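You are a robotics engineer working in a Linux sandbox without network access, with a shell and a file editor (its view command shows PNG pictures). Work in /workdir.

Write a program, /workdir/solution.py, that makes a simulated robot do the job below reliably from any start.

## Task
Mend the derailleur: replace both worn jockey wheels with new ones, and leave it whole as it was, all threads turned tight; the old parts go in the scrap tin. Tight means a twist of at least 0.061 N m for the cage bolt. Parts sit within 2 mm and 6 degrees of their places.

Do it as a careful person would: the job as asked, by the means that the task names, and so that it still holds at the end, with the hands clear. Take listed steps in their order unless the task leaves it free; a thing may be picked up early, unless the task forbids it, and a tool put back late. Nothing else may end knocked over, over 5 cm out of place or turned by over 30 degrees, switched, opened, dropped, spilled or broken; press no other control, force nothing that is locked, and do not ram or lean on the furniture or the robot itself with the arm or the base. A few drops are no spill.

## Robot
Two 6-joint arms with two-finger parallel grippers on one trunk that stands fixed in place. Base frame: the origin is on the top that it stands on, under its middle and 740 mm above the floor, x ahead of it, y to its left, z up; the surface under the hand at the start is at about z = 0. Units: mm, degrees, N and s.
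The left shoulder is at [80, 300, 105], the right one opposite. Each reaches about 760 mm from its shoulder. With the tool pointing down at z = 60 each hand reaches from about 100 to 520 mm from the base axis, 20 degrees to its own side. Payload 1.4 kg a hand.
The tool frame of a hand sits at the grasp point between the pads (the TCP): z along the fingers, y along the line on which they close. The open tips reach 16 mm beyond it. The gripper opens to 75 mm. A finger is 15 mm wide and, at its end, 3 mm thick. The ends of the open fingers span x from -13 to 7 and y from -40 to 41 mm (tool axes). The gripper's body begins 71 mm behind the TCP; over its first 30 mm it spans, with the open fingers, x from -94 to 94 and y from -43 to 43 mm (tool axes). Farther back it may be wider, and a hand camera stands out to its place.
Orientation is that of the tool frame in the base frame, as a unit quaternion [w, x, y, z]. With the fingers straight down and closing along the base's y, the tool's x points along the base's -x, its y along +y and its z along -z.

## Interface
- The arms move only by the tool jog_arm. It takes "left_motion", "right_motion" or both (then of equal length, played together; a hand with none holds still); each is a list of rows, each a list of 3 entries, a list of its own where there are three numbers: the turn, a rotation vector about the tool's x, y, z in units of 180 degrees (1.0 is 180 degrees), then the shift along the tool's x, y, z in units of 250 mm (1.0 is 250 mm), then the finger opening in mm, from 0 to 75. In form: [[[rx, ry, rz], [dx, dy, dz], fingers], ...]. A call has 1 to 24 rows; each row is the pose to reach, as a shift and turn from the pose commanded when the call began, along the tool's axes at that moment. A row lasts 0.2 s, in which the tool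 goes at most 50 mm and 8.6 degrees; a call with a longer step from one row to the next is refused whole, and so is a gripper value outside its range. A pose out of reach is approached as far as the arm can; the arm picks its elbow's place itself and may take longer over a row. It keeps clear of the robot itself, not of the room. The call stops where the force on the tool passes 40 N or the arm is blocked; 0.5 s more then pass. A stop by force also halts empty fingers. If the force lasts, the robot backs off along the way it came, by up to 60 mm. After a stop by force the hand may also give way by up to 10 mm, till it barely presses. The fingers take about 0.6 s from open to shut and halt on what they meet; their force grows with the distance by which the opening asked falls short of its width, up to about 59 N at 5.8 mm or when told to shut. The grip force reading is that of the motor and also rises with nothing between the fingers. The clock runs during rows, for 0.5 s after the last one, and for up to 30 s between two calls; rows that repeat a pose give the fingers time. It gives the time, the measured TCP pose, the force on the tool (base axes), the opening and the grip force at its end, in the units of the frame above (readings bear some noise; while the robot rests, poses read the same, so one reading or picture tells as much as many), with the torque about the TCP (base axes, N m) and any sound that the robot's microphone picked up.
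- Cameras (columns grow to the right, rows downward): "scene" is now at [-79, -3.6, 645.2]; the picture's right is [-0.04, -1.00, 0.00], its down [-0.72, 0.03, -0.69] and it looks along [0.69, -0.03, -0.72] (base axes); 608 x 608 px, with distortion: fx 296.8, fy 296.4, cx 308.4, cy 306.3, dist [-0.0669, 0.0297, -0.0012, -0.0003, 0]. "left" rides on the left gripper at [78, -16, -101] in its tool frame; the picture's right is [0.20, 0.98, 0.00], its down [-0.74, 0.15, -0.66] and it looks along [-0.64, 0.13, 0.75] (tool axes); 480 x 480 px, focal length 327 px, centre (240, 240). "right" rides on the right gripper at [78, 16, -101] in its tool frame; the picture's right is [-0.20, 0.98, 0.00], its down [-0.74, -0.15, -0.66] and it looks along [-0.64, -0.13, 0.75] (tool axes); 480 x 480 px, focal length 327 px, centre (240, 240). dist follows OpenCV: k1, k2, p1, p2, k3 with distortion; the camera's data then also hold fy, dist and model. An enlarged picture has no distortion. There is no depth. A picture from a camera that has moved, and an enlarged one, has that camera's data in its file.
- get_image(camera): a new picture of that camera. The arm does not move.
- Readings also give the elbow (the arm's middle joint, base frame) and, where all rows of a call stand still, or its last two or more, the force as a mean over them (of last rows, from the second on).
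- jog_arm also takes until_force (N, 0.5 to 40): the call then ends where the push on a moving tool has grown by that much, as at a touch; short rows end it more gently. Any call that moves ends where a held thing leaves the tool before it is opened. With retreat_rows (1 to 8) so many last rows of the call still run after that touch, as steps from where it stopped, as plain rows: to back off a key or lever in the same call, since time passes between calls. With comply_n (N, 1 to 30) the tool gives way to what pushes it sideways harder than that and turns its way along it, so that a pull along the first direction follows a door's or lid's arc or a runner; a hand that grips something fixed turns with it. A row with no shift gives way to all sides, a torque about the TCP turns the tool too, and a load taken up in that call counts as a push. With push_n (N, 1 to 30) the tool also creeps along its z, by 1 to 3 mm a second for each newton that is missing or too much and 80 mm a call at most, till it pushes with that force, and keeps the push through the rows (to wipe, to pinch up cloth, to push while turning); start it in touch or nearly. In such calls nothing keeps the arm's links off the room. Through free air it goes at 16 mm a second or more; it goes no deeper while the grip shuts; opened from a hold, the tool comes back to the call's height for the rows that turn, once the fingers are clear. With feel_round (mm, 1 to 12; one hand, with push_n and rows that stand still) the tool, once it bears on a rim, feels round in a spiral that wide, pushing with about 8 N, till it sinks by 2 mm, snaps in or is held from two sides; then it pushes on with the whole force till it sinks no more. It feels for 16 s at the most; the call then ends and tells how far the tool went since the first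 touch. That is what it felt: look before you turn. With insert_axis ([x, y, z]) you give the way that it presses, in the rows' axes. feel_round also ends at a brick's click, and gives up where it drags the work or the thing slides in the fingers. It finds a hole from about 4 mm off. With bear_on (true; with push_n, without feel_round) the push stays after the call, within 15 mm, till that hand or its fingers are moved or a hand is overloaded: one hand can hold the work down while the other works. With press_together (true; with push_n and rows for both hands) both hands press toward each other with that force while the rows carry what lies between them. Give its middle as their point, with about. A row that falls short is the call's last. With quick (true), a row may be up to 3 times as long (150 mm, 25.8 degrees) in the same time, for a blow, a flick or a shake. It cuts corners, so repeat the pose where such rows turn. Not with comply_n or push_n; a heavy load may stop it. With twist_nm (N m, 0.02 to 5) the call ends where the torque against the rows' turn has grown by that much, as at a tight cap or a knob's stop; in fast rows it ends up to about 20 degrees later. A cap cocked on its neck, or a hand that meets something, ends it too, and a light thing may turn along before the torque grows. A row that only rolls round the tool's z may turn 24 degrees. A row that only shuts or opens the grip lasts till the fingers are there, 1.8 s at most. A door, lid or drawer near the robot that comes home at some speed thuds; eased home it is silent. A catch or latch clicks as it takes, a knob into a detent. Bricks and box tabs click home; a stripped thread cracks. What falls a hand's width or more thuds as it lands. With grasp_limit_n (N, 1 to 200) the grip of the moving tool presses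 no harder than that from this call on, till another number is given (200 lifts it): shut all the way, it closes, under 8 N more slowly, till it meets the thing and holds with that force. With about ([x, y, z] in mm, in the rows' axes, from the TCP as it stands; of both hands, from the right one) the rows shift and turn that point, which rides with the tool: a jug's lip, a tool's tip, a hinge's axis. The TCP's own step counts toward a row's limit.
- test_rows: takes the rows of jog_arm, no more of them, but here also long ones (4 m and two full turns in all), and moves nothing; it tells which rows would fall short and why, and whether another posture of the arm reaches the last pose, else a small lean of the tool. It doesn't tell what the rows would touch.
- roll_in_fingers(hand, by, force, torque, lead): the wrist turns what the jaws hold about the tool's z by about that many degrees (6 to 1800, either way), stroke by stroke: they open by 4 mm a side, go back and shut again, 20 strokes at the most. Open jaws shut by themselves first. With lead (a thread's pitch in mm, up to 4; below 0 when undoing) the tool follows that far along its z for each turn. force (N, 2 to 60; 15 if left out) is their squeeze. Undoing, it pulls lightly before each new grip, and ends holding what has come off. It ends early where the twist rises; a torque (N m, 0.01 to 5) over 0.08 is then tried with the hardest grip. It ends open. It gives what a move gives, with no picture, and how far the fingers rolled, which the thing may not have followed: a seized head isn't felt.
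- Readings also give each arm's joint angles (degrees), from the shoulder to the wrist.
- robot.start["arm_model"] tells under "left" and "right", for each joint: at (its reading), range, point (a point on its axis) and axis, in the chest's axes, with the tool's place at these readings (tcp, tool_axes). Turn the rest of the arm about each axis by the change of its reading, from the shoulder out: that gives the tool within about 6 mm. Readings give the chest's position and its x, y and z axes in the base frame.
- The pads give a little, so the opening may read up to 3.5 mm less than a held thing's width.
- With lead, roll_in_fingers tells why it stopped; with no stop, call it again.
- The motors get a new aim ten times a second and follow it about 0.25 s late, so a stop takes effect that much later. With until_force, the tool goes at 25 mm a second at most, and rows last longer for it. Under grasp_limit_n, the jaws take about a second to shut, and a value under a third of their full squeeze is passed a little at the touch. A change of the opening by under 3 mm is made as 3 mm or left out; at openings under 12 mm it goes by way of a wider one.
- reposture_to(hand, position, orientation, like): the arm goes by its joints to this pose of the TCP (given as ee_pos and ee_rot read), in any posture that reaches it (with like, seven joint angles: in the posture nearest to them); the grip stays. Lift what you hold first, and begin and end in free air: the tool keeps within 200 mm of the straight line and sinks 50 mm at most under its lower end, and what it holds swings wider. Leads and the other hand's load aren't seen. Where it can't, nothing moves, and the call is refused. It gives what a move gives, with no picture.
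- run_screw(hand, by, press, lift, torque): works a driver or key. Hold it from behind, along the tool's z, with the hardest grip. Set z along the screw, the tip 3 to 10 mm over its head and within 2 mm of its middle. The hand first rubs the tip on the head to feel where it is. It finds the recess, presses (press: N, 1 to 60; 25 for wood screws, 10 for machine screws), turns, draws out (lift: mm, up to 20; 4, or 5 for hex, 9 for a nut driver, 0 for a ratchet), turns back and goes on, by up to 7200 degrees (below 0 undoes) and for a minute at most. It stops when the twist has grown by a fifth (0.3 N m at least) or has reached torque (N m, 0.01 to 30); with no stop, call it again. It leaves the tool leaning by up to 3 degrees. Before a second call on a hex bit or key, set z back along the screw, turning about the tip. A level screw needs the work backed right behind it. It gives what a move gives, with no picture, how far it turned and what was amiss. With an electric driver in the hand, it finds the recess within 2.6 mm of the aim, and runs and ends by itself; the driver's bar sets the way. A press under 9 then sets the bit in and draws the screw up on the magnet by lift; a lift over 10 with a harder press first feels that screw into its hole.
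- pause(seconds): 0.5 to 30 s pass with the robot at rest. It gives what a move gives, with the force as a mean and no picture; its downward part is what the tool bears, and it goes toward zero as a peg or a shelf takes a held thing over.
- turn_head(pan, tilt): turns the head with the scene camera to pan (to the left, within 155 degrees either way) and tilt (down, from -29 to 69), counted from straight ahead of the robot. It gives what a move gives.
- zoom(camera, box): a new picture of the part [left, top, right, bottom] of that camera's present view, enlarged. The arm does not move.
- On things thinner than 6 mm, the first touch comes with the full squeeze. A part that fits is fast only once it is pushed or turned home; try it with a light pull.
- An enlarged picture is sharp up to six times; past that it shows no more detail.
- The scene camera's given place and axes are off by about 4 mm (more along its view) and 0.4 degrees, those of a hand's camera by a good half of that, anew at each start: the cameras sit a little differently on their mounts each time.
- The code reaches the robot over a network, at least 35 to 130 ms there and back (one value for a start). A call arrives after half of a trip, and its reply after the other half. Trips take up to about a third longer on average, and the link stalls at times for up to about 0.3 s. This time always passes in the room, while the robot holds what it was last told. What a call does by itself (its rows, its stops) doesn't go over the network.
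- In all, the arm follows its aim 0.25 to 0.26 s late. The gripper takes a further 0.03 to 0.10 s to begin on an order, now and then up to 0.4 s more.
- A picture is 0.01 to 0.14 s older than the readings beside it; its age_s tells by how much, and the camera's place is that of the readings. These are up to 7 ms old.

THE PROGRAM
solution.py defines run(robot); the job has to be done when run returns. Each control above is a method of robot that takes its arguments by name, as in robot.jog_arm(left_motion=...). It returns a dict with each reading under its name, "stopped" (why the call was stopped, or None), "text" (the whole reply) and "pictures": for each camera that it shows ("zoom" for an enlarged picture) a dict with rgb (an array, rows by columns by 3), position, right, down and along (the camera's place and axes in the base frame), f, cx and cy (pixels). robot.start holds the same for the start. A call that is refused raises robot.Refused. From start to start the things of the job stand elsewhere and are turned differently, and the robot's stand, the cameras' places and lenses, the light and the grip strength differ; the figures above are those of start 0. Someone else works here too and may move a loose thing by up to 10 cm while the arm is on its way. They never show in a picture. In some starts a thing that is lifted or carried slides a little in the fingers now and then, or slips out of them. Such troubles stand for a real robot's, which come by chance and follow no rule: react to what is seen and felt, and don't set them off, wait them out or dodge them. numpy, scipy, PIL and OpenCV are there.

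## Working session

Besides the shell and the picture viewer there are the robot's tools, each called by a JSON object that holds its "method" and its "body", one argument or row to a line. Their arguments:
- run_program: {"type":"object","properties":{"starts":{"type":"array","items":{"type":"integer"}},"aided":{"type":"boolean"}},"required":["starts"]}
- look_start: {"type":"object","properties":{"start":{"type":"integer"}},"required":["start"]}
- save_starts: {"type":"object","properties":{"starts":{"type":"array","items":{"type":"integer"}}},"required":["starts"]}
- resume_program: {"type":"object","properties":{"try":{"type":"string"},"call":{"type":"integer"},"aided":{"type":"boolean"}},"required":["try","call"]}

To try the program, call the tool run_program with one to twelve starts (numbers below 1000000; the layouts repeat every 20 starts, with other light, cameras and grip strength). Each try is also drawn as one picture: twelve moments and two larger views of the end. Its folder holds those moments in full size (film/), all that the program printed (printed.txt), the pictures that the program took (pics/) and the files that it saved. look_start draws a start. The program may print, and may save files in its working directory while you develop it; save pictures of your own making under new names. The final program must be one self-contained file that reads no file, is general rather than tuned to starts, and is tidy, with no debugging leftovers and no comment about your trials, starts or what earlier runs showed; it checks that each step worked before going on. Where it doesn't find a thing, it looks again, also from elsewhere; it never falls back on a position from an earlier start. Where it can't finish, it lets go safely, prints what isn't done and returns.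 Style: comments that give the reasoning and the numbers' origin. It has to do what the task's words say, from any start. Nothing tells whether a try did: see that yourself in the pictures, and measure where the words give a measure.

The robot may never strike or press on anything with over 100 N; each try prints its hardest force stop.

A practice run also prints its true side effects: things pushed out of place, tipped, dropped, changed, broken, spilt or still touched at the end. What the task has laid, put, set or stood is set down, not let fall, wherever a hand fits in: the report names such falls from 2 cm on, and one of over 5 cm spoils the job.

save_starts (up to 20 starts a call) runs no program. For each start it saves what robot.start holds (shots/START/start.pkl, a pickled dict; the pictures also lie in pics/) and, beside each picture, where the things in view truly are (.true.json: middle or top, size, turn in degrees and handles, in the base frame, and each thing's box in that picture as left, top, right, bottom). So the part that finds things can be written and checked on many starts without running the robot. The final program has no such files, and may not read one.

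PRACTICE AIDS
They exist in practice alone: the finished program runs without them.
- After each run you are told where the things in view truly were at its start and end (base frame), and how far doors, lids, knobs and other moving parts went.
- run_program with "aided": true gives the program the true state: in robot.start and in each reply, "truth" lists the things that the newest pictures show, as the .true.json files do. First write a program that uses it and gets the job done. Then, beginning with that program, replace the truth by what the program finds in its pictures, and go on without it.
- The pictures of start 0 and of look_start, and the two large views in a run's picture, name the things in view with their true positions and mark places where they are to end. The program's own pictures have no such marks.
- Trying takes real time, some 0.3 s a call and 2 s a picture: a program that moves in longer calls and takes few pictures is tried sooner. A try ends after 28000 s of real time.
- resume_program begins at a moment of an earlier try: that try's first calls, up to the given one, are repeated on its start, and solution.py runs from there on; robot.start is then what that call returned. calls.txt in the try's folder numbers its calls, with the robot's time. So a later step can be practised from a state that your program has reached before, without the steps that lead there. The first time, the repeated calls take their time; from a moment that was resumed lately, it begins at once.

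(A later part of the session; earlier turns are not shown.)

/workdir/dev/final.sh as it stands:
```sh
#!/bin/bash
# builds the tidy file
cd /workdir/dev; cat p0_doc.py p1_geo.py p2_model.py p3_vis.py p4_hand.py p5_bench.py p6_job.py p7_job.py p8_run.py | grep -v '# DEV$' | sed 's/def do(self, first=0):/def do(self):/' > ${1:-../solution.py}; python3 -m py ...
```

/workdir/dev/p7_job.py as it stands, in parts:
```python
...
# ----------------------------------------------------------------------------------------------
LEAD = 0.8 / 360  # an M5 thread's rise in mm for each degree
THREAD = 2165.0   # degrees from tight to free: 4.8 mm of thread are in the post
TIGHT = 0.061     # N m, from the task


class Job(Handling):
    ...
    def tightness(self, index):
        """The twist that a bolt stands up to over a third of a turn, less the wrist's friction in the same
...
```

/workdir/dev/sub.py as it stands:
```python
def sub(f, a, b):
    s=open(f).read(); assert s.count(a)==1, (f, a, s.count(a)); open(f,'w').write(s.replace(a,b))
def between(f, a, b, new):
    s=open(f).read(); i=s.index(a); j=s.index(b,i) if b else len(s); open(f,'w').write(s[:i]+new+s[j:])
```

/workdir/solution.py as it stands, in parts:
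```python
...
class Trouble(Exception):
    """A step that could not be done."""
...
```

{"method": "run_program", "body": {
  "starts": [139,132],
  "aided": true
}}

```text
start 139: the program ran to its end; ended at 932 s after 1005 calls; force stops 0; side effects: none; picture: runs/043_start139/film.png
truly, at the start (base frame, mm): red jockey wheel middle [265.0, 140.0, 25.0], turned -90.0 degrees; red jockey wheel middle [265.0, 225.0, 25.0], turned -90.0 degrees; silver cage plate middle [295.0, -5.0, 56.0], turned -90.0 degrees; worn jockey wheel middle [295.0, 31.0, 50.0], turned -90.0 degrees; worn jockey wheel middle [295.0, -41.0, 50.0], turned -90.0 degrees; scrap tin top [380.0, -220.0, 13.0], turned -90.0 degrees; scrap tin middle [380.0, -220.0, 22.0], turned -90.0 degrees; yellow hex driver middle [420.0, -115.0, 71.0], turned -90.0 degrees; long-cage derailleur middle [349.0, 20.0, 32.0], turned -90.0 degrees; derailleur job board middle [335.0, -5.0, 25.0], turned -90.0 degrees; derailleur leaflet middle [606.0, -5.0, 133.0], turned -91.0 degrees
truly, at the end (base frame, mm): red jockey wheel middle [265.0, 140.0, 25.0], turned -90.0 degrees; red jockey wheel middle [265.0, 225.0, 25.0], turned -90.0 degrees; silver cage plate middle [295.0, -4.0, 56.0], turned -91.0 degrees; cage bolt middle [295.0, 32.0, 57.0], turned -7.0 degrees; cage bolt middle [294.0, -40.0, 57.0], turned -51.0 degrees; worn jockey wheel middle [295.0, 32.0, 50.0], turned -91.0 degrees; worn jockey wheel middle [295.0, -40.0, 50.0], turned -90.0 degrees; scrap tin top [380.0, -220.0, 13.0], turned -90.0 degrees; scrap tin middle [380.0, -220.0, 22.0], turned -90.0 degrees; yellow hex driver middle [420.0, -115.0, 71.0], turned -90.0 degrees; long-cage derailleur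 middle [348.0, 20.0, 32.0], turned -90.0 degrees
out 0 w 6.7 g 59.4 z 60.8 fric -16 from -90 [(-82, 43), (-73, 46), (-65, 53), (-56, 23), (-48, 41), (-39, 48), (-31, 21), (-21, 38)]
in 0 w 7.0 g 59.0 z 59.8 fric 19 from -21 [(-31, 35), (-41, 25), (-57, 30), (-66, 8), (-74, 45), (-83, 38), (-91, 45), (-99, 80), (-106, 85), (-114, 90), (-122, 148), (-129, 150), (-135, 163), (-139, 190), (-141, 173), (-141, 148)]
out 0 w 6.1 g 59.0 z 60.9 fric -15 from -141 [(-141, -42), (-141, 40), (-138, 140), (-130, 110), (-122, 115), (-114, 99), (-105, 80), (-97, 75), (-89, 57), (-80, 50), (-71, 35), (-63, 12), (-54, 45), (-46, 52)]
in 0 w 7.0 g 59.1 z 58.7 fric 31 from -46 [(-54, 4), (-62, -3), (-70, 16), (-77, 29), (-85, 36), (-93, 41), (-100, 49), (-105, 61), (-109, 74), (-112, 69), (-114, 89), (-118, 111), (-122, 121), (-123, 89), (-123, 94), (-123, 66)]
out 0 w 6.7 g 59.2 z 59.0 fric -21 from -123 [(-121, 73), (-120, 43), (-120, 56), (-119, 53), (-118, 66), (-114, 78), (-107, 46), (-99, 41), (-91, 36), (-83, 46), (-75, 23), (-67, 31), (-59, 38), (-51, 36)]
out 1 w 7.0 g 58.9 z 59.8 fric -24 from -90 [(-83, 26), (-74, 23), (-66, 26), (-58, 23), (-50, 16), (-42, 6), (-34, 28), (-25, 28)]
in 1 w 7.0 g 59.0 z 60.5 fric 25 from -27 [(-36, 25), (-44, 27), (-53, 30), (-61, 19), (-70, 30), (-78, 27), (-85, 55), (-93, 60), (-101, 77), (-109, 95), (-116, 107), (-122, 160), (-128, 175), (-133, 182), (-134, 162), (-135, 167)]
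out 1 w 6.1 g 59.0 z 61.1 fric -36 from -135 [(-135, -43), (-135, 46), (-131, 103), (-123, 101), (-115, 63), (-107, 58), (-99, 31), (-90, 41), (-82, 16), (-73, 13), (-65, 1), (-57, 13), (-48, 36), (-40, 18)]
in 1 w 7.0 g 58.9 z 58.6 fric 31 from -40 [(-47, 16), (-55, 19), (-63, 19), (-71, 36), (-79, 21), (-87, 31), (-94, 44), (-100, 74), (-104, 86), (-108, 76), (-110, 76), (-113, 94), (-117, 111), (-118, 94), (-118, 109), (-119, 41)]
out 1 w 7.0 g 58.8 z 59.3 fric -39 from -119 [(-111, 3), (-103, 38), (-95, 1), (-87, 1), (-79, -3), (-71, 8), (-63, 26), (-55, 6), (-47, -16), (-39, 8), (-31, 3), (-23, 18), (-15, -8), (-7, 6)]

start 132: the program ran to its end; ended at 987 s after 1003 calls; force stops 0; side effects: none; picture: runs/043_start132/film.png
truly, at the start (base frame, mm): red jockey wheel middle [265.0, 40.0, 25.0], turned -90.0 degrees; red jockey wheel middle [265.0, 125.0, 25.0], turned -90.0 degrees; silver cage plate middle [295.0, -105.0, 56.0], turned -90.0 degrees; worn jockey wheel middle [295.0, -69.0, 50.0], turned -90.0 degrees; worn jockey wheel middle [295.0, -141.0, 50.0], turned -90.0 degrees; scrap tin top [380.0, -320.0, 13.0], turned -90.0 degrees; scrap tin middle [380.0, -320.0, 22.0], turned -90.0 degrees; yellow hex driver middle [420.0, -215.0, 71.0], turned -90.0 degrees; derailleur job board middle [335.0, -105.0, 25.0], turned -90.0 degrees; long-cage derailleur middle [349.0, -80.0, 32.0], turned -90.0 degrees; derailleur leaflet middle [591.0, -75.0, 133.0], turned -88.0 degrees
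truly, at the end (base frame, mm): red jockey wheel middle [265.0, 40.0, 25.0], turned -90.0 degrees; red jockey wheel middle [265.0, 125.0, 25.0], turned -90.0 degrees; silver cage plate middle [295.0, -104.0, 56.0], turned -90.0 degrees; cage bolt middle [295.0, -68.0, 57.0], turned 4.0 degrees; cage bolt middle [294.0, -140.0, 57.0], turned -2.0 degrees; worn jockey wheel middle [295.0, -68.0, 50.0], turned -91.0 degrees; worn jockey wheel middle [295.0, -140.0, 50.0], turned -90.0 degrees; scrap tin top [380.0, -320.0, 13.0], turned -90.0 degrees; scrap tin middle [380.0, -320.0, 22.0], turned -90.0 degrees; yellow hex driver middle [420.0, -215.0, 71.0], turned -90.0 degrees; derailleur job board middle [335.0, -105.0, 25.0], turned -90.0 degrees
out 0 w 6.0 g 53.8 z 60.6 fric -19 from -90 [(-82, 51), (-74, 41), (-66, 43), (-57, 23), (-49, 3), (-41, 68), (-33, 31), (-25, 38)]
in 0 w 6.2 g 53.5 z 60.1 fric 41 from -25 [(-33, -15), (-41, 16), (-49, 29), (-57, -3), (-65, 24), (-73, 46), (-81, 14), (-89, 16), (-97, 71), (-104, 69), (-106, 51), (-106, 24), (-104, -25), (-104, 46), (-110, 84), (-117, 99)]
out 0 w 6.0 g 54.2 z 61.2 fric -27 from -117 [(-109, 57), (-101, 65), (-92, 37), (-84, 47), (-75, 37), (-67, 40), (-58, 27), (-50, 5), (-42, 27), (-33, 35), (-26, 22), (-17, 25), (-10, 30), (-1, 25)]
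in 0 w 6.7 g 53.7 z 58.5 fric 35 from -1 [(-9, 27), (-16, 37), (-24, 12), (-32, 15), (-40, 32), (-47, 27), (-55, 55), (-64, 30), (-71, 22), (-79, 5), (-87, 35), (-94, 77), (-100, 60), (-103, 62), (-106, 75), (-108, 90)]
out 0 w 6.0 g 53.6 z 60.7 fric -34 from -108 [(-105, 33), (-98, 46), (-90, 48), (-82, 26), (-74, 41), (-66, 28), (-57, 28), (-50, 26), (-41, 18), (-33, 13), (-25, 18), (-17, 26), (-9, 8), (-1, 51)]
out 1 w 6.0 g 54.0 z 60.6 fric -25 from -83 [(-74, 60), (-65, 40), (-57, 22), (-48, 22), (-40, 34), (-32, 42), (-23, 32), (-15, 45)]
in 1 w 6.0 g 53.6 z 60.5 fric 37 from -15 [(-23, -1), (-31, 35), (-39, 20), (-48, -9), (-56, 25), (-64, 25), (-72, 45), (-80, 43), (-88, 48), (-95, 68), (-103, 70), (-105, 80), (-105, 30), (-104, -29), (-104, 3), (-108, 78)]
out 1 w 6.0 g 54.0 z 60.7 fric -39 from -107 [(-99, 68), (-90, 28), (-82, 26), (-73, 16), (-65, 33), (-56, -1), (-48, 21), (-40, 23), (-32, 11), (-23, 23), (-15, 18), (-7, 18), (1, 41), (9, 13)]
in 1 w 6.0 g 54.5 z 60.1 fric 41 from 9 [(2, 26), (-6, 3), (-14, 26), (-22, 23), (-30, 26), (-37, 11), (-45, 11), (-53, -11), (-61, 3), (-69, 18), (-71, 16), (-79, 21), (-86, 46), (-93, 53), (-101, 58), (-107, 83)]
out 1 w 6.7 g 53.8 z 59.9 fric -34 from -107 [(-101, 55), (-93, 23), (-85, 20), (-77, 28), (-69, 3), (-61, -1), (-53, 48), (-45, 15), (-37, 25), (-29, 28), (-20, 38), (-13, 30), (-5, -1), (4, 30)]
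```

```bash
cd /workdir/dev; grep -n -A22 "def tighten" p7_job.py; grep -n -A18 "def attempt" p7_job.py
```

```text
199:    def tighten(self, index):
200-        """Runs a bolt in till the twist rises, and nips it up with twice the twist that is asked for.  The arm's
201-        own friction may end a stroke early, so this goes on till it measures tight with a third to spare."""
202-        bolt = self.bench.bolts[index]
203-        self.start_bolt(index)
204-        for _ in range(6):
205-            if not self.turn_bolt(index, -1.5 * THREAD, twist_nm=1.3 * TIGHT):
206-                self.out[index], bolt.pose = THREAD, level(bolt.pose.p, BOLT_Z + LEAD * THREAD)
207-                self.unscrew(index)
208-                raise Trouble("the thread of the %s did not catch" % bolt.name)
209-            say("tight at", self.out[index])  # DEV
210-            self.turn_bolt(index, -120, twist_nm=2 * TIGHT)
211-            twist = self.tightness(index)
212-            if twist >= 1.3 * TIGHT:
213-                break
214-        else:
215-            raise Trouble("the %s is not tight" % bolt.name)
216-        if self.out[index] > THREAD / 3:
217-            raise Trouble("the %s jams before its head is down" % bolt.name)
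218-        print("The %s stands up to %.3f N m." % (bolt.name, twist))
219-        check(self, self.working, bolt)  # DEV
220-
221-    # -- the plate and the wheels ---------------------------------------------------------------
304:    def attempt(self, step, *arguments):
305-        """Tries a step up to five times; each step takes up the work from wherever it stands."""
306-        trouble = None
307-        for _ in range(5):
308-            try:
309-                if isinstance(trouble, Lost) and trouble.part.kind is not BOLT:
310-                    self.seek(trouble.part)
311-                return step(*arguments)
312-            except (Trouble, self.robot.Refused) as new_trouble:
313-                trouble = new_trouble
314-                say("TROUBLE", trouble, CALLS)  # DEV
315-                snapshot(self)  # DEV
316-            with suppress(Trouble, self.robot.Refused):
317-                self.get_clear()
318-        raise trouble
319-
320-    def do(self, first=0):
321-        steps = self.steps()
322-        for number, (name, *step) in enumerate(steps):
```

```bash
cd /workdir/dev; python3 - <<'E'
from sub import *
sub('p7_job.py','''        own friction may end a stroke early, so this goes on till it measures tight with a third to spare."""
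        bolt = self.bench.bolts[index]
''','''        own friction may end a stroke early, so this is repeated while the measure leaves any doubt."""
        bolt, twist = self.bench.bolts[index], 0.0
''')
sub('p7_job.py','''            twist = self.tightness(index)
            if twist >= 1.3 * TIGHT:
                break
        else:
            raise Trouble("the %s is not tight" % bolt.name)
''','''            twist = max(twist, self.tightness(index))
            if twist >= TIGHT + 3 * TWIST_NOISE:
                break
        if twist < TIGHT + TWIST_NOISE:  # a weak grip may not get as far as is aimed for
            raise Trouble("the %s is not tight" % bolt.name)
''')
sub('p7_job.py','''LEAD = 0.8 / 360  # an M5 thread's rise in mm for each degree
THREAD = 2165.0   # degrees from tight to free: 4.8 mm of thread are in the post
TIGHT = 0.061     # N m, from the task
''','''LEAD = 0.8 / 360     # an M5 thread's rise in mm for each degree
THREAD = 2165.0      # degrees from tight to free: 4.8 mm of thread are in the post
TIGHT = 0.061        # N m, from the task
TWIST_NOISE = 0.015  # N m; the readings' noise that is left in a measured tightness
''')
sub('p7_job.py','''        for _ in range(5):
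            try:
                if isinstance(trouble, Lost)''','''        for _ in range(5):
            if trouble:
                print("Trying again: %s." % trouble)
            try:
                if isinstance(trouble, Lost)''')
E
./final.sh; diff final_039.py ../solution.py; cp ../solution.py final_044.py
```

```text
1513,1515c1513,1516
< LEAD = 0.8 / 360  # an M5 thread's rise in mm for each degree
< THREAD = 2165.0   # degrees from tight to free: 4.8 mm of thread are in the post
< TIGHT = 0.061     # N m, from the task
---
> LEAD = 0.8 / 360     # an M5 thread's rise in mm for each degree
> THREAD = 2165.0      # degrees from tight to free: 4.8 mm of thread are in the post
> TIGHT = 0.061        # N m, from the task
> TWIST_NOISE = 0.015  # N m; the readings' noise that is left in a measured tightness
1701,1702c1702,1703
<         own friction may end a stroke early, so this goes on till it measures tight with a third to spare."""
<         bolt = self.bench.bolts[index]
---
>         own friction may end a stroke early, so this is repeated while the measure leaves any doubt."""
>         bolt, twist = self.bench.bolts[index], 0.0
1710,1711c1711,1712
<             twist = self.tightness(index)
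<             if twist >= 1.3 * TIGHT:
---
>             twist = max(twist, self.tightness(index))
>             if twist >= TIGHT + 3 * TWIST_NOISE:
1713c1714
<         else:
---
>         if twist < TIGHT + TWIST_NOISE:  # a weak grip may not get as far as is aimed for
1803a1805,1806
>             if trouble:
>                 print("Trying again: %s." % trouble)
```

{"method": "run_program", "body": {
  "starts": [140,141,142,143,144,145,146,147,148,149],
  "aided": false
}}

```text
start 140: the program ran to its end; ended at 1175 s after 638 calls; force stops 0; side effects: none; picture: runs/044_start140/film.png
truly, at the start (base frame, mm): red jockey wheel middle [265.0, 90.0, 25.0], turned -90.0 degrees; red jockey wheel middle [265.0, 175.0, 25.0], turned -90.0 degrees; silver cage plate middle [295.0, -55.0, 56.0], turned -90.0 degrees; worn jockey wheel middle [295.0, -19.0, 50.0], turned -90.0 degrees; worn jockey wheel middle [295.0, -91.0, 50.0], turned -90.0 degrees; scrap tin top [380.0, -270.0, 13.0], turned -90.0 degrees; scrap tin middle [380.0, -270.0, 22.0], turned -90.0 degrees; yellow hex driver middle [420.0, -165.0, 71.0], turned -90.0 degrees; derailleur job board middle [335.0, -55.0, 25.0], turned -90.0 degrees; long-cage derailleur middle [349.0, -30.0, 32.0], turned -90.0 degrees; derailleur leaflet middle [594.0, -30.0, 133.0], turned -91.0 degrees
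truly, at the end (base frame, mm): red jockey wheel middle [294.0, -90.0, 50.0], turned -56.0 degrees; red jockey wheel middle [295.0, -18.0, 50.0], turned -168.0 degrees; silver cage plate middle [294.0, -54.0, 56.0], turned -91.0 degrees; cage bolt middle [295.0, -18.0, 57.0], turned -47.0 degrees; cage bolt middle [294.0, -90.0, 57.0], turned -59.0 degrees; worn jockey wheel middle [406.0, -271.0, 17.0], turned -145.0 degrees; worn jockey wheel middle [354.0, -269.0, 17.0], turned -140.0 degrees; scrap tin top [380.0, -270.0, 13.0], turned -90.0 degrees; scrap tin middle [380.0, -270.0, 22.0], turned -90.0 degrees; yellow hex driver middle [420.0, -165.0, 71.0], turned -90.0 degrees; derailleur job board middle [335.0, -55.0, 25.0], turned -90.0 degrees
The left cage bolt stands up to 0.177 N m.
The right cage bolt stands up to 0.148 N m.
Both jockey wheels are replaced and both bolts are tight.

start 141: the program ran to its end; ended at 1294 s after 717 calls; force stops 0; side effects: none; picture: runs/044_start141/film.png
truly, at the start (base frame, mm): red jockey wheel middle [265.0, 140.0, 25.0], turned -90.0 degrees; red jockey wheel middle [265.0, 225.0, 25.0], turned -90.0 degrees; silver cage plate middle [295.0, -5.0, 56.0], turned -90.0 degrees; worn jockey wheel middle [295.0, 31.0, 50.0], turned -90.0 degrees; worn jockey wheel middle [295.0, -41.0, 50.0], turned -90.0 degrees; scrap tin top [380.0, -220.0, 13.0], turned -90.0 degrees; scrap tin middle [380.0, -220.0, 22.0], turned -90.0 degrees; yellow hex driver middle [420.0, -115.0, 71.0], turned -90.0 degrees; long-cage derailleur middle [349.0, 20.0, 32.0], turned -90.0 degrees; derailleur job board middle [335.0, -5.0, 25.0], turned -90.0 degrees; derailleur leaflet middle [594.0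, -29.0, 133.0], turned -87.0 degrees
truly, at the end (base frame, mm): red jockey wheel middle [294.0, -41.0, 50.0], turned 176.0 degrees; red jockey wheel middle [295.0, 32.0, 50.0], turned -180.0 degrees; silver cage plate middle [294.0, -5.0, 56.0], turned -91.0 degrees; cage bolt middle [295.0, 32.0, 57.0], turned -37.0 degrees; cage bolt middle [294.0, -40.0, 57.0], turned -50.0 degrees; worn jockey wheel middle [407.0, -219.0, 17.0], turned -141.0 degrees; worn jockey wheel middle [354.0, -221.0, 17.0], turned -132.0 degrees; scrap tin top [380.0, -220.0, 13.0], turned -90.0 degrees; scrap tin middle [380.0, -220.0, 22.0], turned -90.0 degrees; yellow hex driver middle [420.0, -115.0, 71.0], turned -90.0 degrees
The left cage bolt stands up to 0.170 N m.
The right cage bolt stands up to 0.182 N m.
Both jockey wheels are replaced and both bolts are tight.

start 142: the program ran to its end; ended at 1315 s after 702 calls; force stops 0; side effects: none; picture: runs/044_start142/film.png
truly, at the start (base frame, mm): red jockey wheel middle [265.0, 140.0, 25.0], turned -90.0 degrees; red jockey wheel middle [265.0, 225.0, 25.0], turned -90.0 degrees; silver cage plate middle [295.0, -5.0, 56.0], turned -90.0 degrees; worn jockey wheel middle [295.0, 31.0, 50.0], turned -90.0 degrees; worn jockey wheel middle [295.0, -41.0, 50.0], turned -90.0 degrees; scrap tin top [380.0, -220.0, 13.0], turned -90.0 degrees; scrap tin middle [380.0, -220.0, 22.0], turned -90.0 degrees; yellow hex driver middle [420.0, -115.0, 71.0], turned -90.0 degrees; long-cage derailleur middle [349.0, 20.0, 32.0], turned -90.0 degrees; derailleur job board middle [335.0, -5.0, 25.0], turned -90.0 degrees; derailleur leaflet middle [602.0, -10.0, 133.0], turned -93.0 degrees
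truly, at the end (base frame, mm): red jockey wheel middle [294.0, -40.0, 50.0], turned 174.0 degrees; red jockey wheel middle [296.0, 32.0, 50.0], turned -177.0 degrees; silver cage plate middle [295.0, -4.0, 56.0], turned -91.0 degrees; cage bolt middle [296.0, 32.0, 57.0], turned 30.0 degrees; cage bolt middle [294.0, -40.0, 57.0], turned -51.0 degrees; worn jockey wheel middle [404.0, -219.0, 17.0], turned -142.0 degrees; worn jockey wheel middle [356.0, -220.0, 17.0], turned -133.0 degrees; scrap tin top [380.0, -220.0, 13.0], turned -90.0 degrees; scrap tin middle [380.0, -220.0, 22.0], turned -90.0 degrees; yellow hex driver middle [420.0, -115.0, 71.0], turned -90.0 degrees
The left cage bolt stands up to 0.118 N m.
The right cage bolt stands up to 0.180 N m.
Both jockey wheels are replaced and both bolts are tight.

start 143: the program ran to its end; ended at 1274 s after 699 calls; force stops 0; side effects: none; picture: runs/044_start143/film.png
truly, at the start (base frame, mm): red jockey wheel middle [265.0, 140.0, 25.0], turned -90.0 degrees; red jockey wheel middle [265.0, 225.0, 25.0], turned -90.0 degrees; silver cage plate middle [295.0, -5.0, 56.0], turned -90.0 degrees; worn jockey wheel middle [295.0, 31.0, 50.0], turned -90.0 degrees; worn jockey wheel middle [295.0, -41.0, 50.0], turned -90.0 degrees; scrap tin top [380.0, -220.0, 13.0], turned -90.0 degrees; scrap tin middle [380.0, -220.0, 22.0], turned -90.0 degrees; yellow hex driver middle [420.0, -115.0, 71.0], turned -90.0 degrees; long-cage derailleur middle [349.0, 20.0, 32.0], turned -90.0 degrees; derailleur job board middle [335.0, -5.0, 25.0], turned -90.0 degrees; derailleur leaflet middle [605.0, -23.0, 133.0], turned -90.0 degrees
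truly, at the end (base frame, mm): red jockey wheel middle [294.0, -40.0, 50.0], turned 167.0 degrees; red jockey wheel middle [296.0, 32.0, 50.0], turned 178.0 degrees; silver cage plate middle [295.0, -4.0, 56.0], turned -91.0 degrees; cage bolt middle [296.0, 32.0, 57.0], turned 83.0 degrees; cage bolt middle [294.0, -40.0, 57.0], turned -50.0 degrees; worn jockey wheel middle [405.0, -219.0, 17.0], turned -144.0 degrees; worn jockey wheel middle [354.0, -220.0, 17.0], turned -138.0 degrees; scrap tin top [380.0, -220.0, 13.0], turned -90.0 degrees; scrap tin middle [380.0, -220.0, 22.0], turned -90.0 degrees; yellow hex driver middle [420.0, -115.0, 71.0], turned -90.0 degrees; long-cage derailleur middle [349.0, 20.0, 32.0], turned -91.0 degrees
The left cage bolt stands up to 0.138 N m.
The right cage bolt stands up to 0.160 N m.
Both jockey wheels are replaced and both bolts are tight.

start 144: the program ran to its end; ended at 1375 s after 749 calls; force stops 0; side effects: none; picture: runs/044_start144/film.png
truly, at the start (base frame, mm): red jockey wheel middle [265.0, 140.0, 25.0], turned -90.0 degrees; red jockey wheel middle [265.0, 225.0, 25.0], turned -90.0 degrees; silver cage plate middle [295.0, -5.0, 56.0], turned -90.0 degrees; worn jockey wheel middle [295.0, 31.0, 50.0], turned -90.0 degrees; worn jockey wheel middle [295.0, -41.0, 50.0], turned -90.0 degrees; scrap tin top [380.0, -220.0, 13.0], turned -90.0 degrees; scrap tin middle [380.0, -220.0, 22.0], turned -90.0 degrees; yellow hex driver middle [420.0, -115.0, 71.0], turned -90.0 degrees; long-cage derailleur middle [349.0, 20.0, 32.0], turned -90.0 degrees; derailleur job board middle [335.0, -5.0, 25.0], turned -90.0 degrees; derailleur leaflet middle [590.0, 27.0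, 133.0], turned -91.0 degrees
truly, at the end (base frame, mm): red jockey wheel middle [294.0, -41.0, 50.0], turned -90.0 degrees; red jockey wheel middle [295.0, 31.0, 50.0], turned -179.0 degrees; silver cage plate middle [294.0, -4.0, 56.0], turned -91.0 degrees; cage bolt middle [295.0, 32.0, 57.0], turned 28.0 degrees; cage bolt middle [294.0, -40.0, 57.0], turned -25.0 degrees; worn jockey wheel middle [405.0, -220.0, 17.0], turned -148.0 degrees; worn jockey wheel middle [354.0, -221.0, 17.0], turned -133.0 degrees; scrap tin top [380.0, -220.0, 13.0], turned -90.0 degrees; scrap tin middle [380.0, -220.0, 22.0], turned -90.0 degrees; yellow hex driver middle [420.0, -115.0, 71.0], turned -90.0 degrees; long-cage derailleur middle [349.0, 19.0, 32.0], turned -91.0 degrees
The left cage bolt stands up to 0.135 N m.
The right cage bolt stands up to 0.160 N m.
Both jockey wheels are replaced and both bolts are tight.

start 145: the program ran to its end; ended at 1296 s after 674 calls; force stops 0; side effects: none; picture: runs/044_start145/film.png
truly, at the start (base frame, mm): red jockey wheel middle [265.0, 140.0, 25.0], turned -90.0 degrees; red jockey wheel middle [265.0, 225.0, 25.0], turned -90.0 degrees; silver cage plate middle [295.0, -5.0, 56.0], turned -90.0 degrees; worn jockey wheel middle [295.0, 31.0, 50.0], turned -90.0 degrees; worn jockey wheel middle [295.0, -41.0, 50.0], turned -90.0 degrees; scrap tin top [380.0, -220.0, 13.0], turned -90.0 degrees; scrap tin middle [380.0, -220.0, 22.0], turned -90.0 degrees; yellow hex driver middle [420.0, -115.0, 71.0], turned -90.0 degrees; long-cage derailleur middle [349.0, 20.0, 32.0], turned -90.0 degrees; derailleur job board middle [335.0, -5.0, 25.0], turned -90.0 degrees; derailleur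 leaflet middle [591.0, 19.0, 133.0], turned -92.0 degrees
truly, at the end (base frame, mm): red jockey wheel middle [294.0, -40.0, 50.0], turned 168.0 degrees; red jockey wheel middle [296.0, 32.0, 50.0], turned 177.0 degrees; silver cage plate middle [295.0, -4.0, 56.0], turned -91.0 degrees; cage bolt middle [295.0, 32.0, 57.0], turned -42.0 degrees; cage bolt middle [294.0, -40.0, 57.0], turned -52.0 degrees; worn jockey wheel middle [405.0, -219.0, 17.0], turned -148.0 degrees; worn jockey wheel middle [353.0, -219.0, 17.0], turned -137.0 degrees; scrap tin top [380.0, -220.0, 13.0], turned -90.0 degrees; scrap tin middle [380.0, -220.0, 22.0], turned -90.0 degrees; yellow hex driver middle [420.0, -115.0, 71.0], turned -90.0 degrees; long-cage derailleur middle [349.0, 20.0, 32.0], turned -91.0 degrees
The left cage bolt stands up to 0.185 N m.
The right cage bolt stands up to 0.203 N m.
Both jockey wheels are replaced and both bolts are tight.

start 146: the program ran to its end; ended at 1455 s after 761 calls; force stops 0; side effects: none; picture: runs/044_start146/film.png
truly, at the start (base frame, mm): red jockey wheel middle [265.0, 190.0, 25.0], turned -90.0 degrees; red jockey wheel middle [265.0, 275.0, 25.0], turned -90.0 degrees; silver cage plate middle [295.0, 45.0, 56.0], turned -90.0 degrees; worn jockey wheel middle [295.0, 81.0, 50.0], turned -90.0 degrees; worn jockey wheel middle [295.0, 9.0, 50.0], turned -90.0 degrees; scrap tin top [380.0, -170.0, 13.0], turned -90.0 degrees; scrap tin middle [380.0, -170.0, 22.0], turned -90.0 degrees; long-cage derailleur middle [349.0, 70.0, 32.0], turned -90.0 degrees; yellow hex driver middle [420.0, -65.0, 71.0], turned -90.0 degrees; derailleur job board middle [335.0, 45.0, 25.0], turned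 -90.0 degrees; derailleur leaflet middle [585.0, 45.0, 133.0], turned -90.0 degrees
truly, at the end (base frame, mm): red jockey wheel middle [294.0, 10.0, 50.0], turned -108.0 degrees; red jockey wheel middle [295.0, 82.0, 50.0], turned 173.0 degrees; silver cage plate middle [294.0, 46.0, 56.0], turned -91.0 degrees; cage bolt middle [295.0, 82.0, 57.0], turned -1.0 degrees; cage bolt middle [294.0, 10.0, 57.0], turned -42.0 degrees; worn jockey wheel middle [405.0, -167.0, 17.0], turned 128.0 degrees; worn jockey wheel middle [354.0, -170.0, 17.0], turned -138.0 degrees; scrap tin top [380.0, -170.0, 13.0], turned -90.0 degrees; scrap tin middle [380.0, -170.0, 22.0], turned -90.0 degrees; long-cage derailleur middle [349.0, 70.0, 32.0], turned -91.0 degrees
The left cage bolt stands up to 0.115 N m.
The right cage bolt stands up to 0.160 N m.
Both jockey wheels are replaced and both bolts are tight.

start 147: the program ran to its end; ended at 1310 s after 718 calls; force stops 0; side effects: none; picture: runs/044_start147/film.png
truly, at the start (base frame, mm): red jockey wheel middle [265.0, 190.0, 25.0], turned -90.0 degrees; red jockey wheel middle [265.0, 275.0, 25.0], turned -90.0 degrees; silver cage plate middle [295.0, 45.0, 56.0], turned -90.0 degrees; worn jockey wheel middle [295.0, 81.0, 50.0], turned -90.0 degrees; worn jockey wheel middle [295.0, 9.0, 50.0], turned -90.0 degrees; scrap tin top [380.0, -170.0, 13.0], turned -90.0 degrees; scrap tin middle [380.0, -170.0, 22.0], turned -90.0 degrees; long-cage derailleur middle [349.0, 70.0, 32.0], turned -90.0 degrees; yellow hex driver middle [420.0, -65.0, 71.0], turned -90.0 degrees; derailleur job board middle [335.0, 45.0, 25.0], turned -90.0 degrees; derailleur leaflet middle [591.0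, 48.0, 133.0], turned -89.0 degrees
truly, at the end (base frame, mm): red jockey wheel middle [294.0, 10.0, 50.0], turned -109.0 degrees; red jockey wheel middle [295.0, 82.0, 50.0], turned 167.0 degrees; silver cage plate middle [295.0, 46.0, 56.0], turned -91.0 degrees; cage bolt middle [295.0, 82.0, 57.0], turned -33.0 degrees; cage bolt middle [294.0, 10.0, 57.0], turned -23.0 degrees; worn jockey wheel middle [403.0, -169.0, 17.0], turned 167.0 degrees; worn jockey wheel middle [356.0, -170.0, 17.0], turned -134.0 degrees; scrap tin top [380.0, -170.0, 13.0], turned -90.0 degrees; scrap tin middle [380.0, -170.0, 22.0], turned -90.0 degrees; long-cage derailleur middle [349.0, 70.0, 32.0], turned -91.0 degrees
Trying again: the right cage bolt is not between the fingers.
The left cage bolt stands up to 0.107 N m.
The right cage bolt stands up to 0.143 N m.
Both jockey wheels are replaced and both bolts are tight.

start 148: the program ran to its end; ended at 1312 s after 691 calls; force stops 0; side effects: none; picture: runs/044_start148/film.png
truly, at the start (base frame, mm): red jockey wheel middle [265.0, 140.0, 25.0], turned -90.0 degrees; red jockey wheel middle [265.0, 225.0, 25.0], turned -90.0 degrees; silver cage plate middle [295.0, -5.0, 56.0], turned -90.0 degrees; worn jockey wheel middle [295.0, 31.0, 50.0], turned -90.0 degrees; worn jockey wheel middle [295.0, -41.0, 50.0], turned -90.0 degrees; scrap tin top [380.0, -220.0, 13.0], turned -90.0 degrees; scrap tin middle [380.0, -220.0, 22.0], turned -90.0 degrees; yellow hex driver middle [420.0, -115.0, 71.0], turned -90.0 degrees; long-cage derailleur middle [349.0, 20.0, 32.0], turned -90.0 degrees; derailleur job board middle [335.0, -5.0, 25.0], turned -90.0 degrees; derailleur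 leaflet middle [603.0, -42.0, 133.0], turned -90.0 degrees
truly, at the end (base frame, mm): red jockey wheel middle [294.0, -40.0, 50.0], turned -91.0 degrees; red jockey wheel middle [296.0, 32.0, 50.0], turned -179.0 degrees; silver cage plate middle [295.0, -4.0, 56.0], turned -91.0 degrees; cage bolt middle [295.0, 32.0, 57.0], turned -42.0 degrees; cage bolt middle [294.0, -40.0, 57.0], turned -51.0 degrees; worn jockey wheel middle [406.0, -219.0, 17.0], turned -141.0 degrees; worn jockey wheel middle [354.0, -220.0, 17.0], turned -136.0 degrees; scrap tin top [380.0, -220.0, 13.0], turned -90.0 degrees; scrap tin middle [380.0, -220.0, 22.0], turned -90.0 degrees; yellow hex driver middle [420.0, -115.0, 71.0], turned -90.0 degrees
The left cage bolt stands up to 0.170 N m.
The right cage bolt stands up to 0.172 N m.
Both jockey wheels are replaced and both bolts are tight.

start 149: the program ran to its end; ended at 1467 s after 810 calls; force stops 0; side effects: none; picture: runs/044_start149/film.png
truly, at the start (base frame, mm): red jockey wheel middle [265.0, 190.0, 25.0], turned -90.0 degrees; red jockey wheel middle [265.0, 275.0, 25.0], turned -90.0 degrees; silver cage plate middle [295.0, 45.0, 56.0], turned -90.0 degrees; worn jockey wheel middle [295.0, 81.0, 50.0], turned -90.0 degrees; worn jockey wheel middle [295.0, 9.0, 50.0], turned -90.0 degrees; scrap tin top [380.0, -170.0, 13.0], turned -90.0 degrees; scrap tin middle [380.0, -170.0, 22.0], turned -90.0 degrees; long-cage derailleur middle [349.0, 70.0, 32.0], turned -90.0 degrees; yellow hex driver middle [420.0, -65.0, 71.0], turned -90.0 degrees; derailleur job board middle [335.0, 45.0, 25.0], turned -90.0 degrees; derailleur leaflet middle [603.0, 80.0, 133.0], turned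 -93.0 degrees
truly, at the end (base frame, mm): red jockey wheel middle [294.0, 10.0, 50.0], turned -107.0 degrees; red jockey wheel middle [295.0, 82.0, 50.0], turned 164.0 degrees; silver cage plate middle [294.0, 46.0, 56.0], turned -91.0 degrees; cage bolt middle [295.0, 82.0, 57.0], turned -10.0 degrees; cage bolt middle [294.0, 10.0, 57.0], turned -29.0 degrees; worn jockey wheel middle [406.0, -168.0, 17.0], turned 117.0 degrees; worn jockey wheel middle [354.0, -169.0, 17.0], turned -137.0 degrees; scrap tin top [380.0, -170.0, 13.0], turned -90.0 degrees; scrap tin middle [380.0, -170.0, 22.0], turned -90.0 degrees; long-cage derailleur middle [349.0, 70.0, 32.0], turned -91.0 degrees
The left cage bolt stands up to 0.115 N m.
The right cage bolt stands up to 0.145 N m.
Both jockey wheels are replaced and both bolts are tight.
```

```bash
cd /workdir; cmp solution.py dev/final_044.py && cmp solution.py runs/044_start149/solution.py && echo same; ls runs | tail -12
```

```text
same
043_start132
043_start139
044_start140
044_start141
044_start142
044_start143
044_start144
044_start145
044_start146
044_start147
044_start148
044_start149
```

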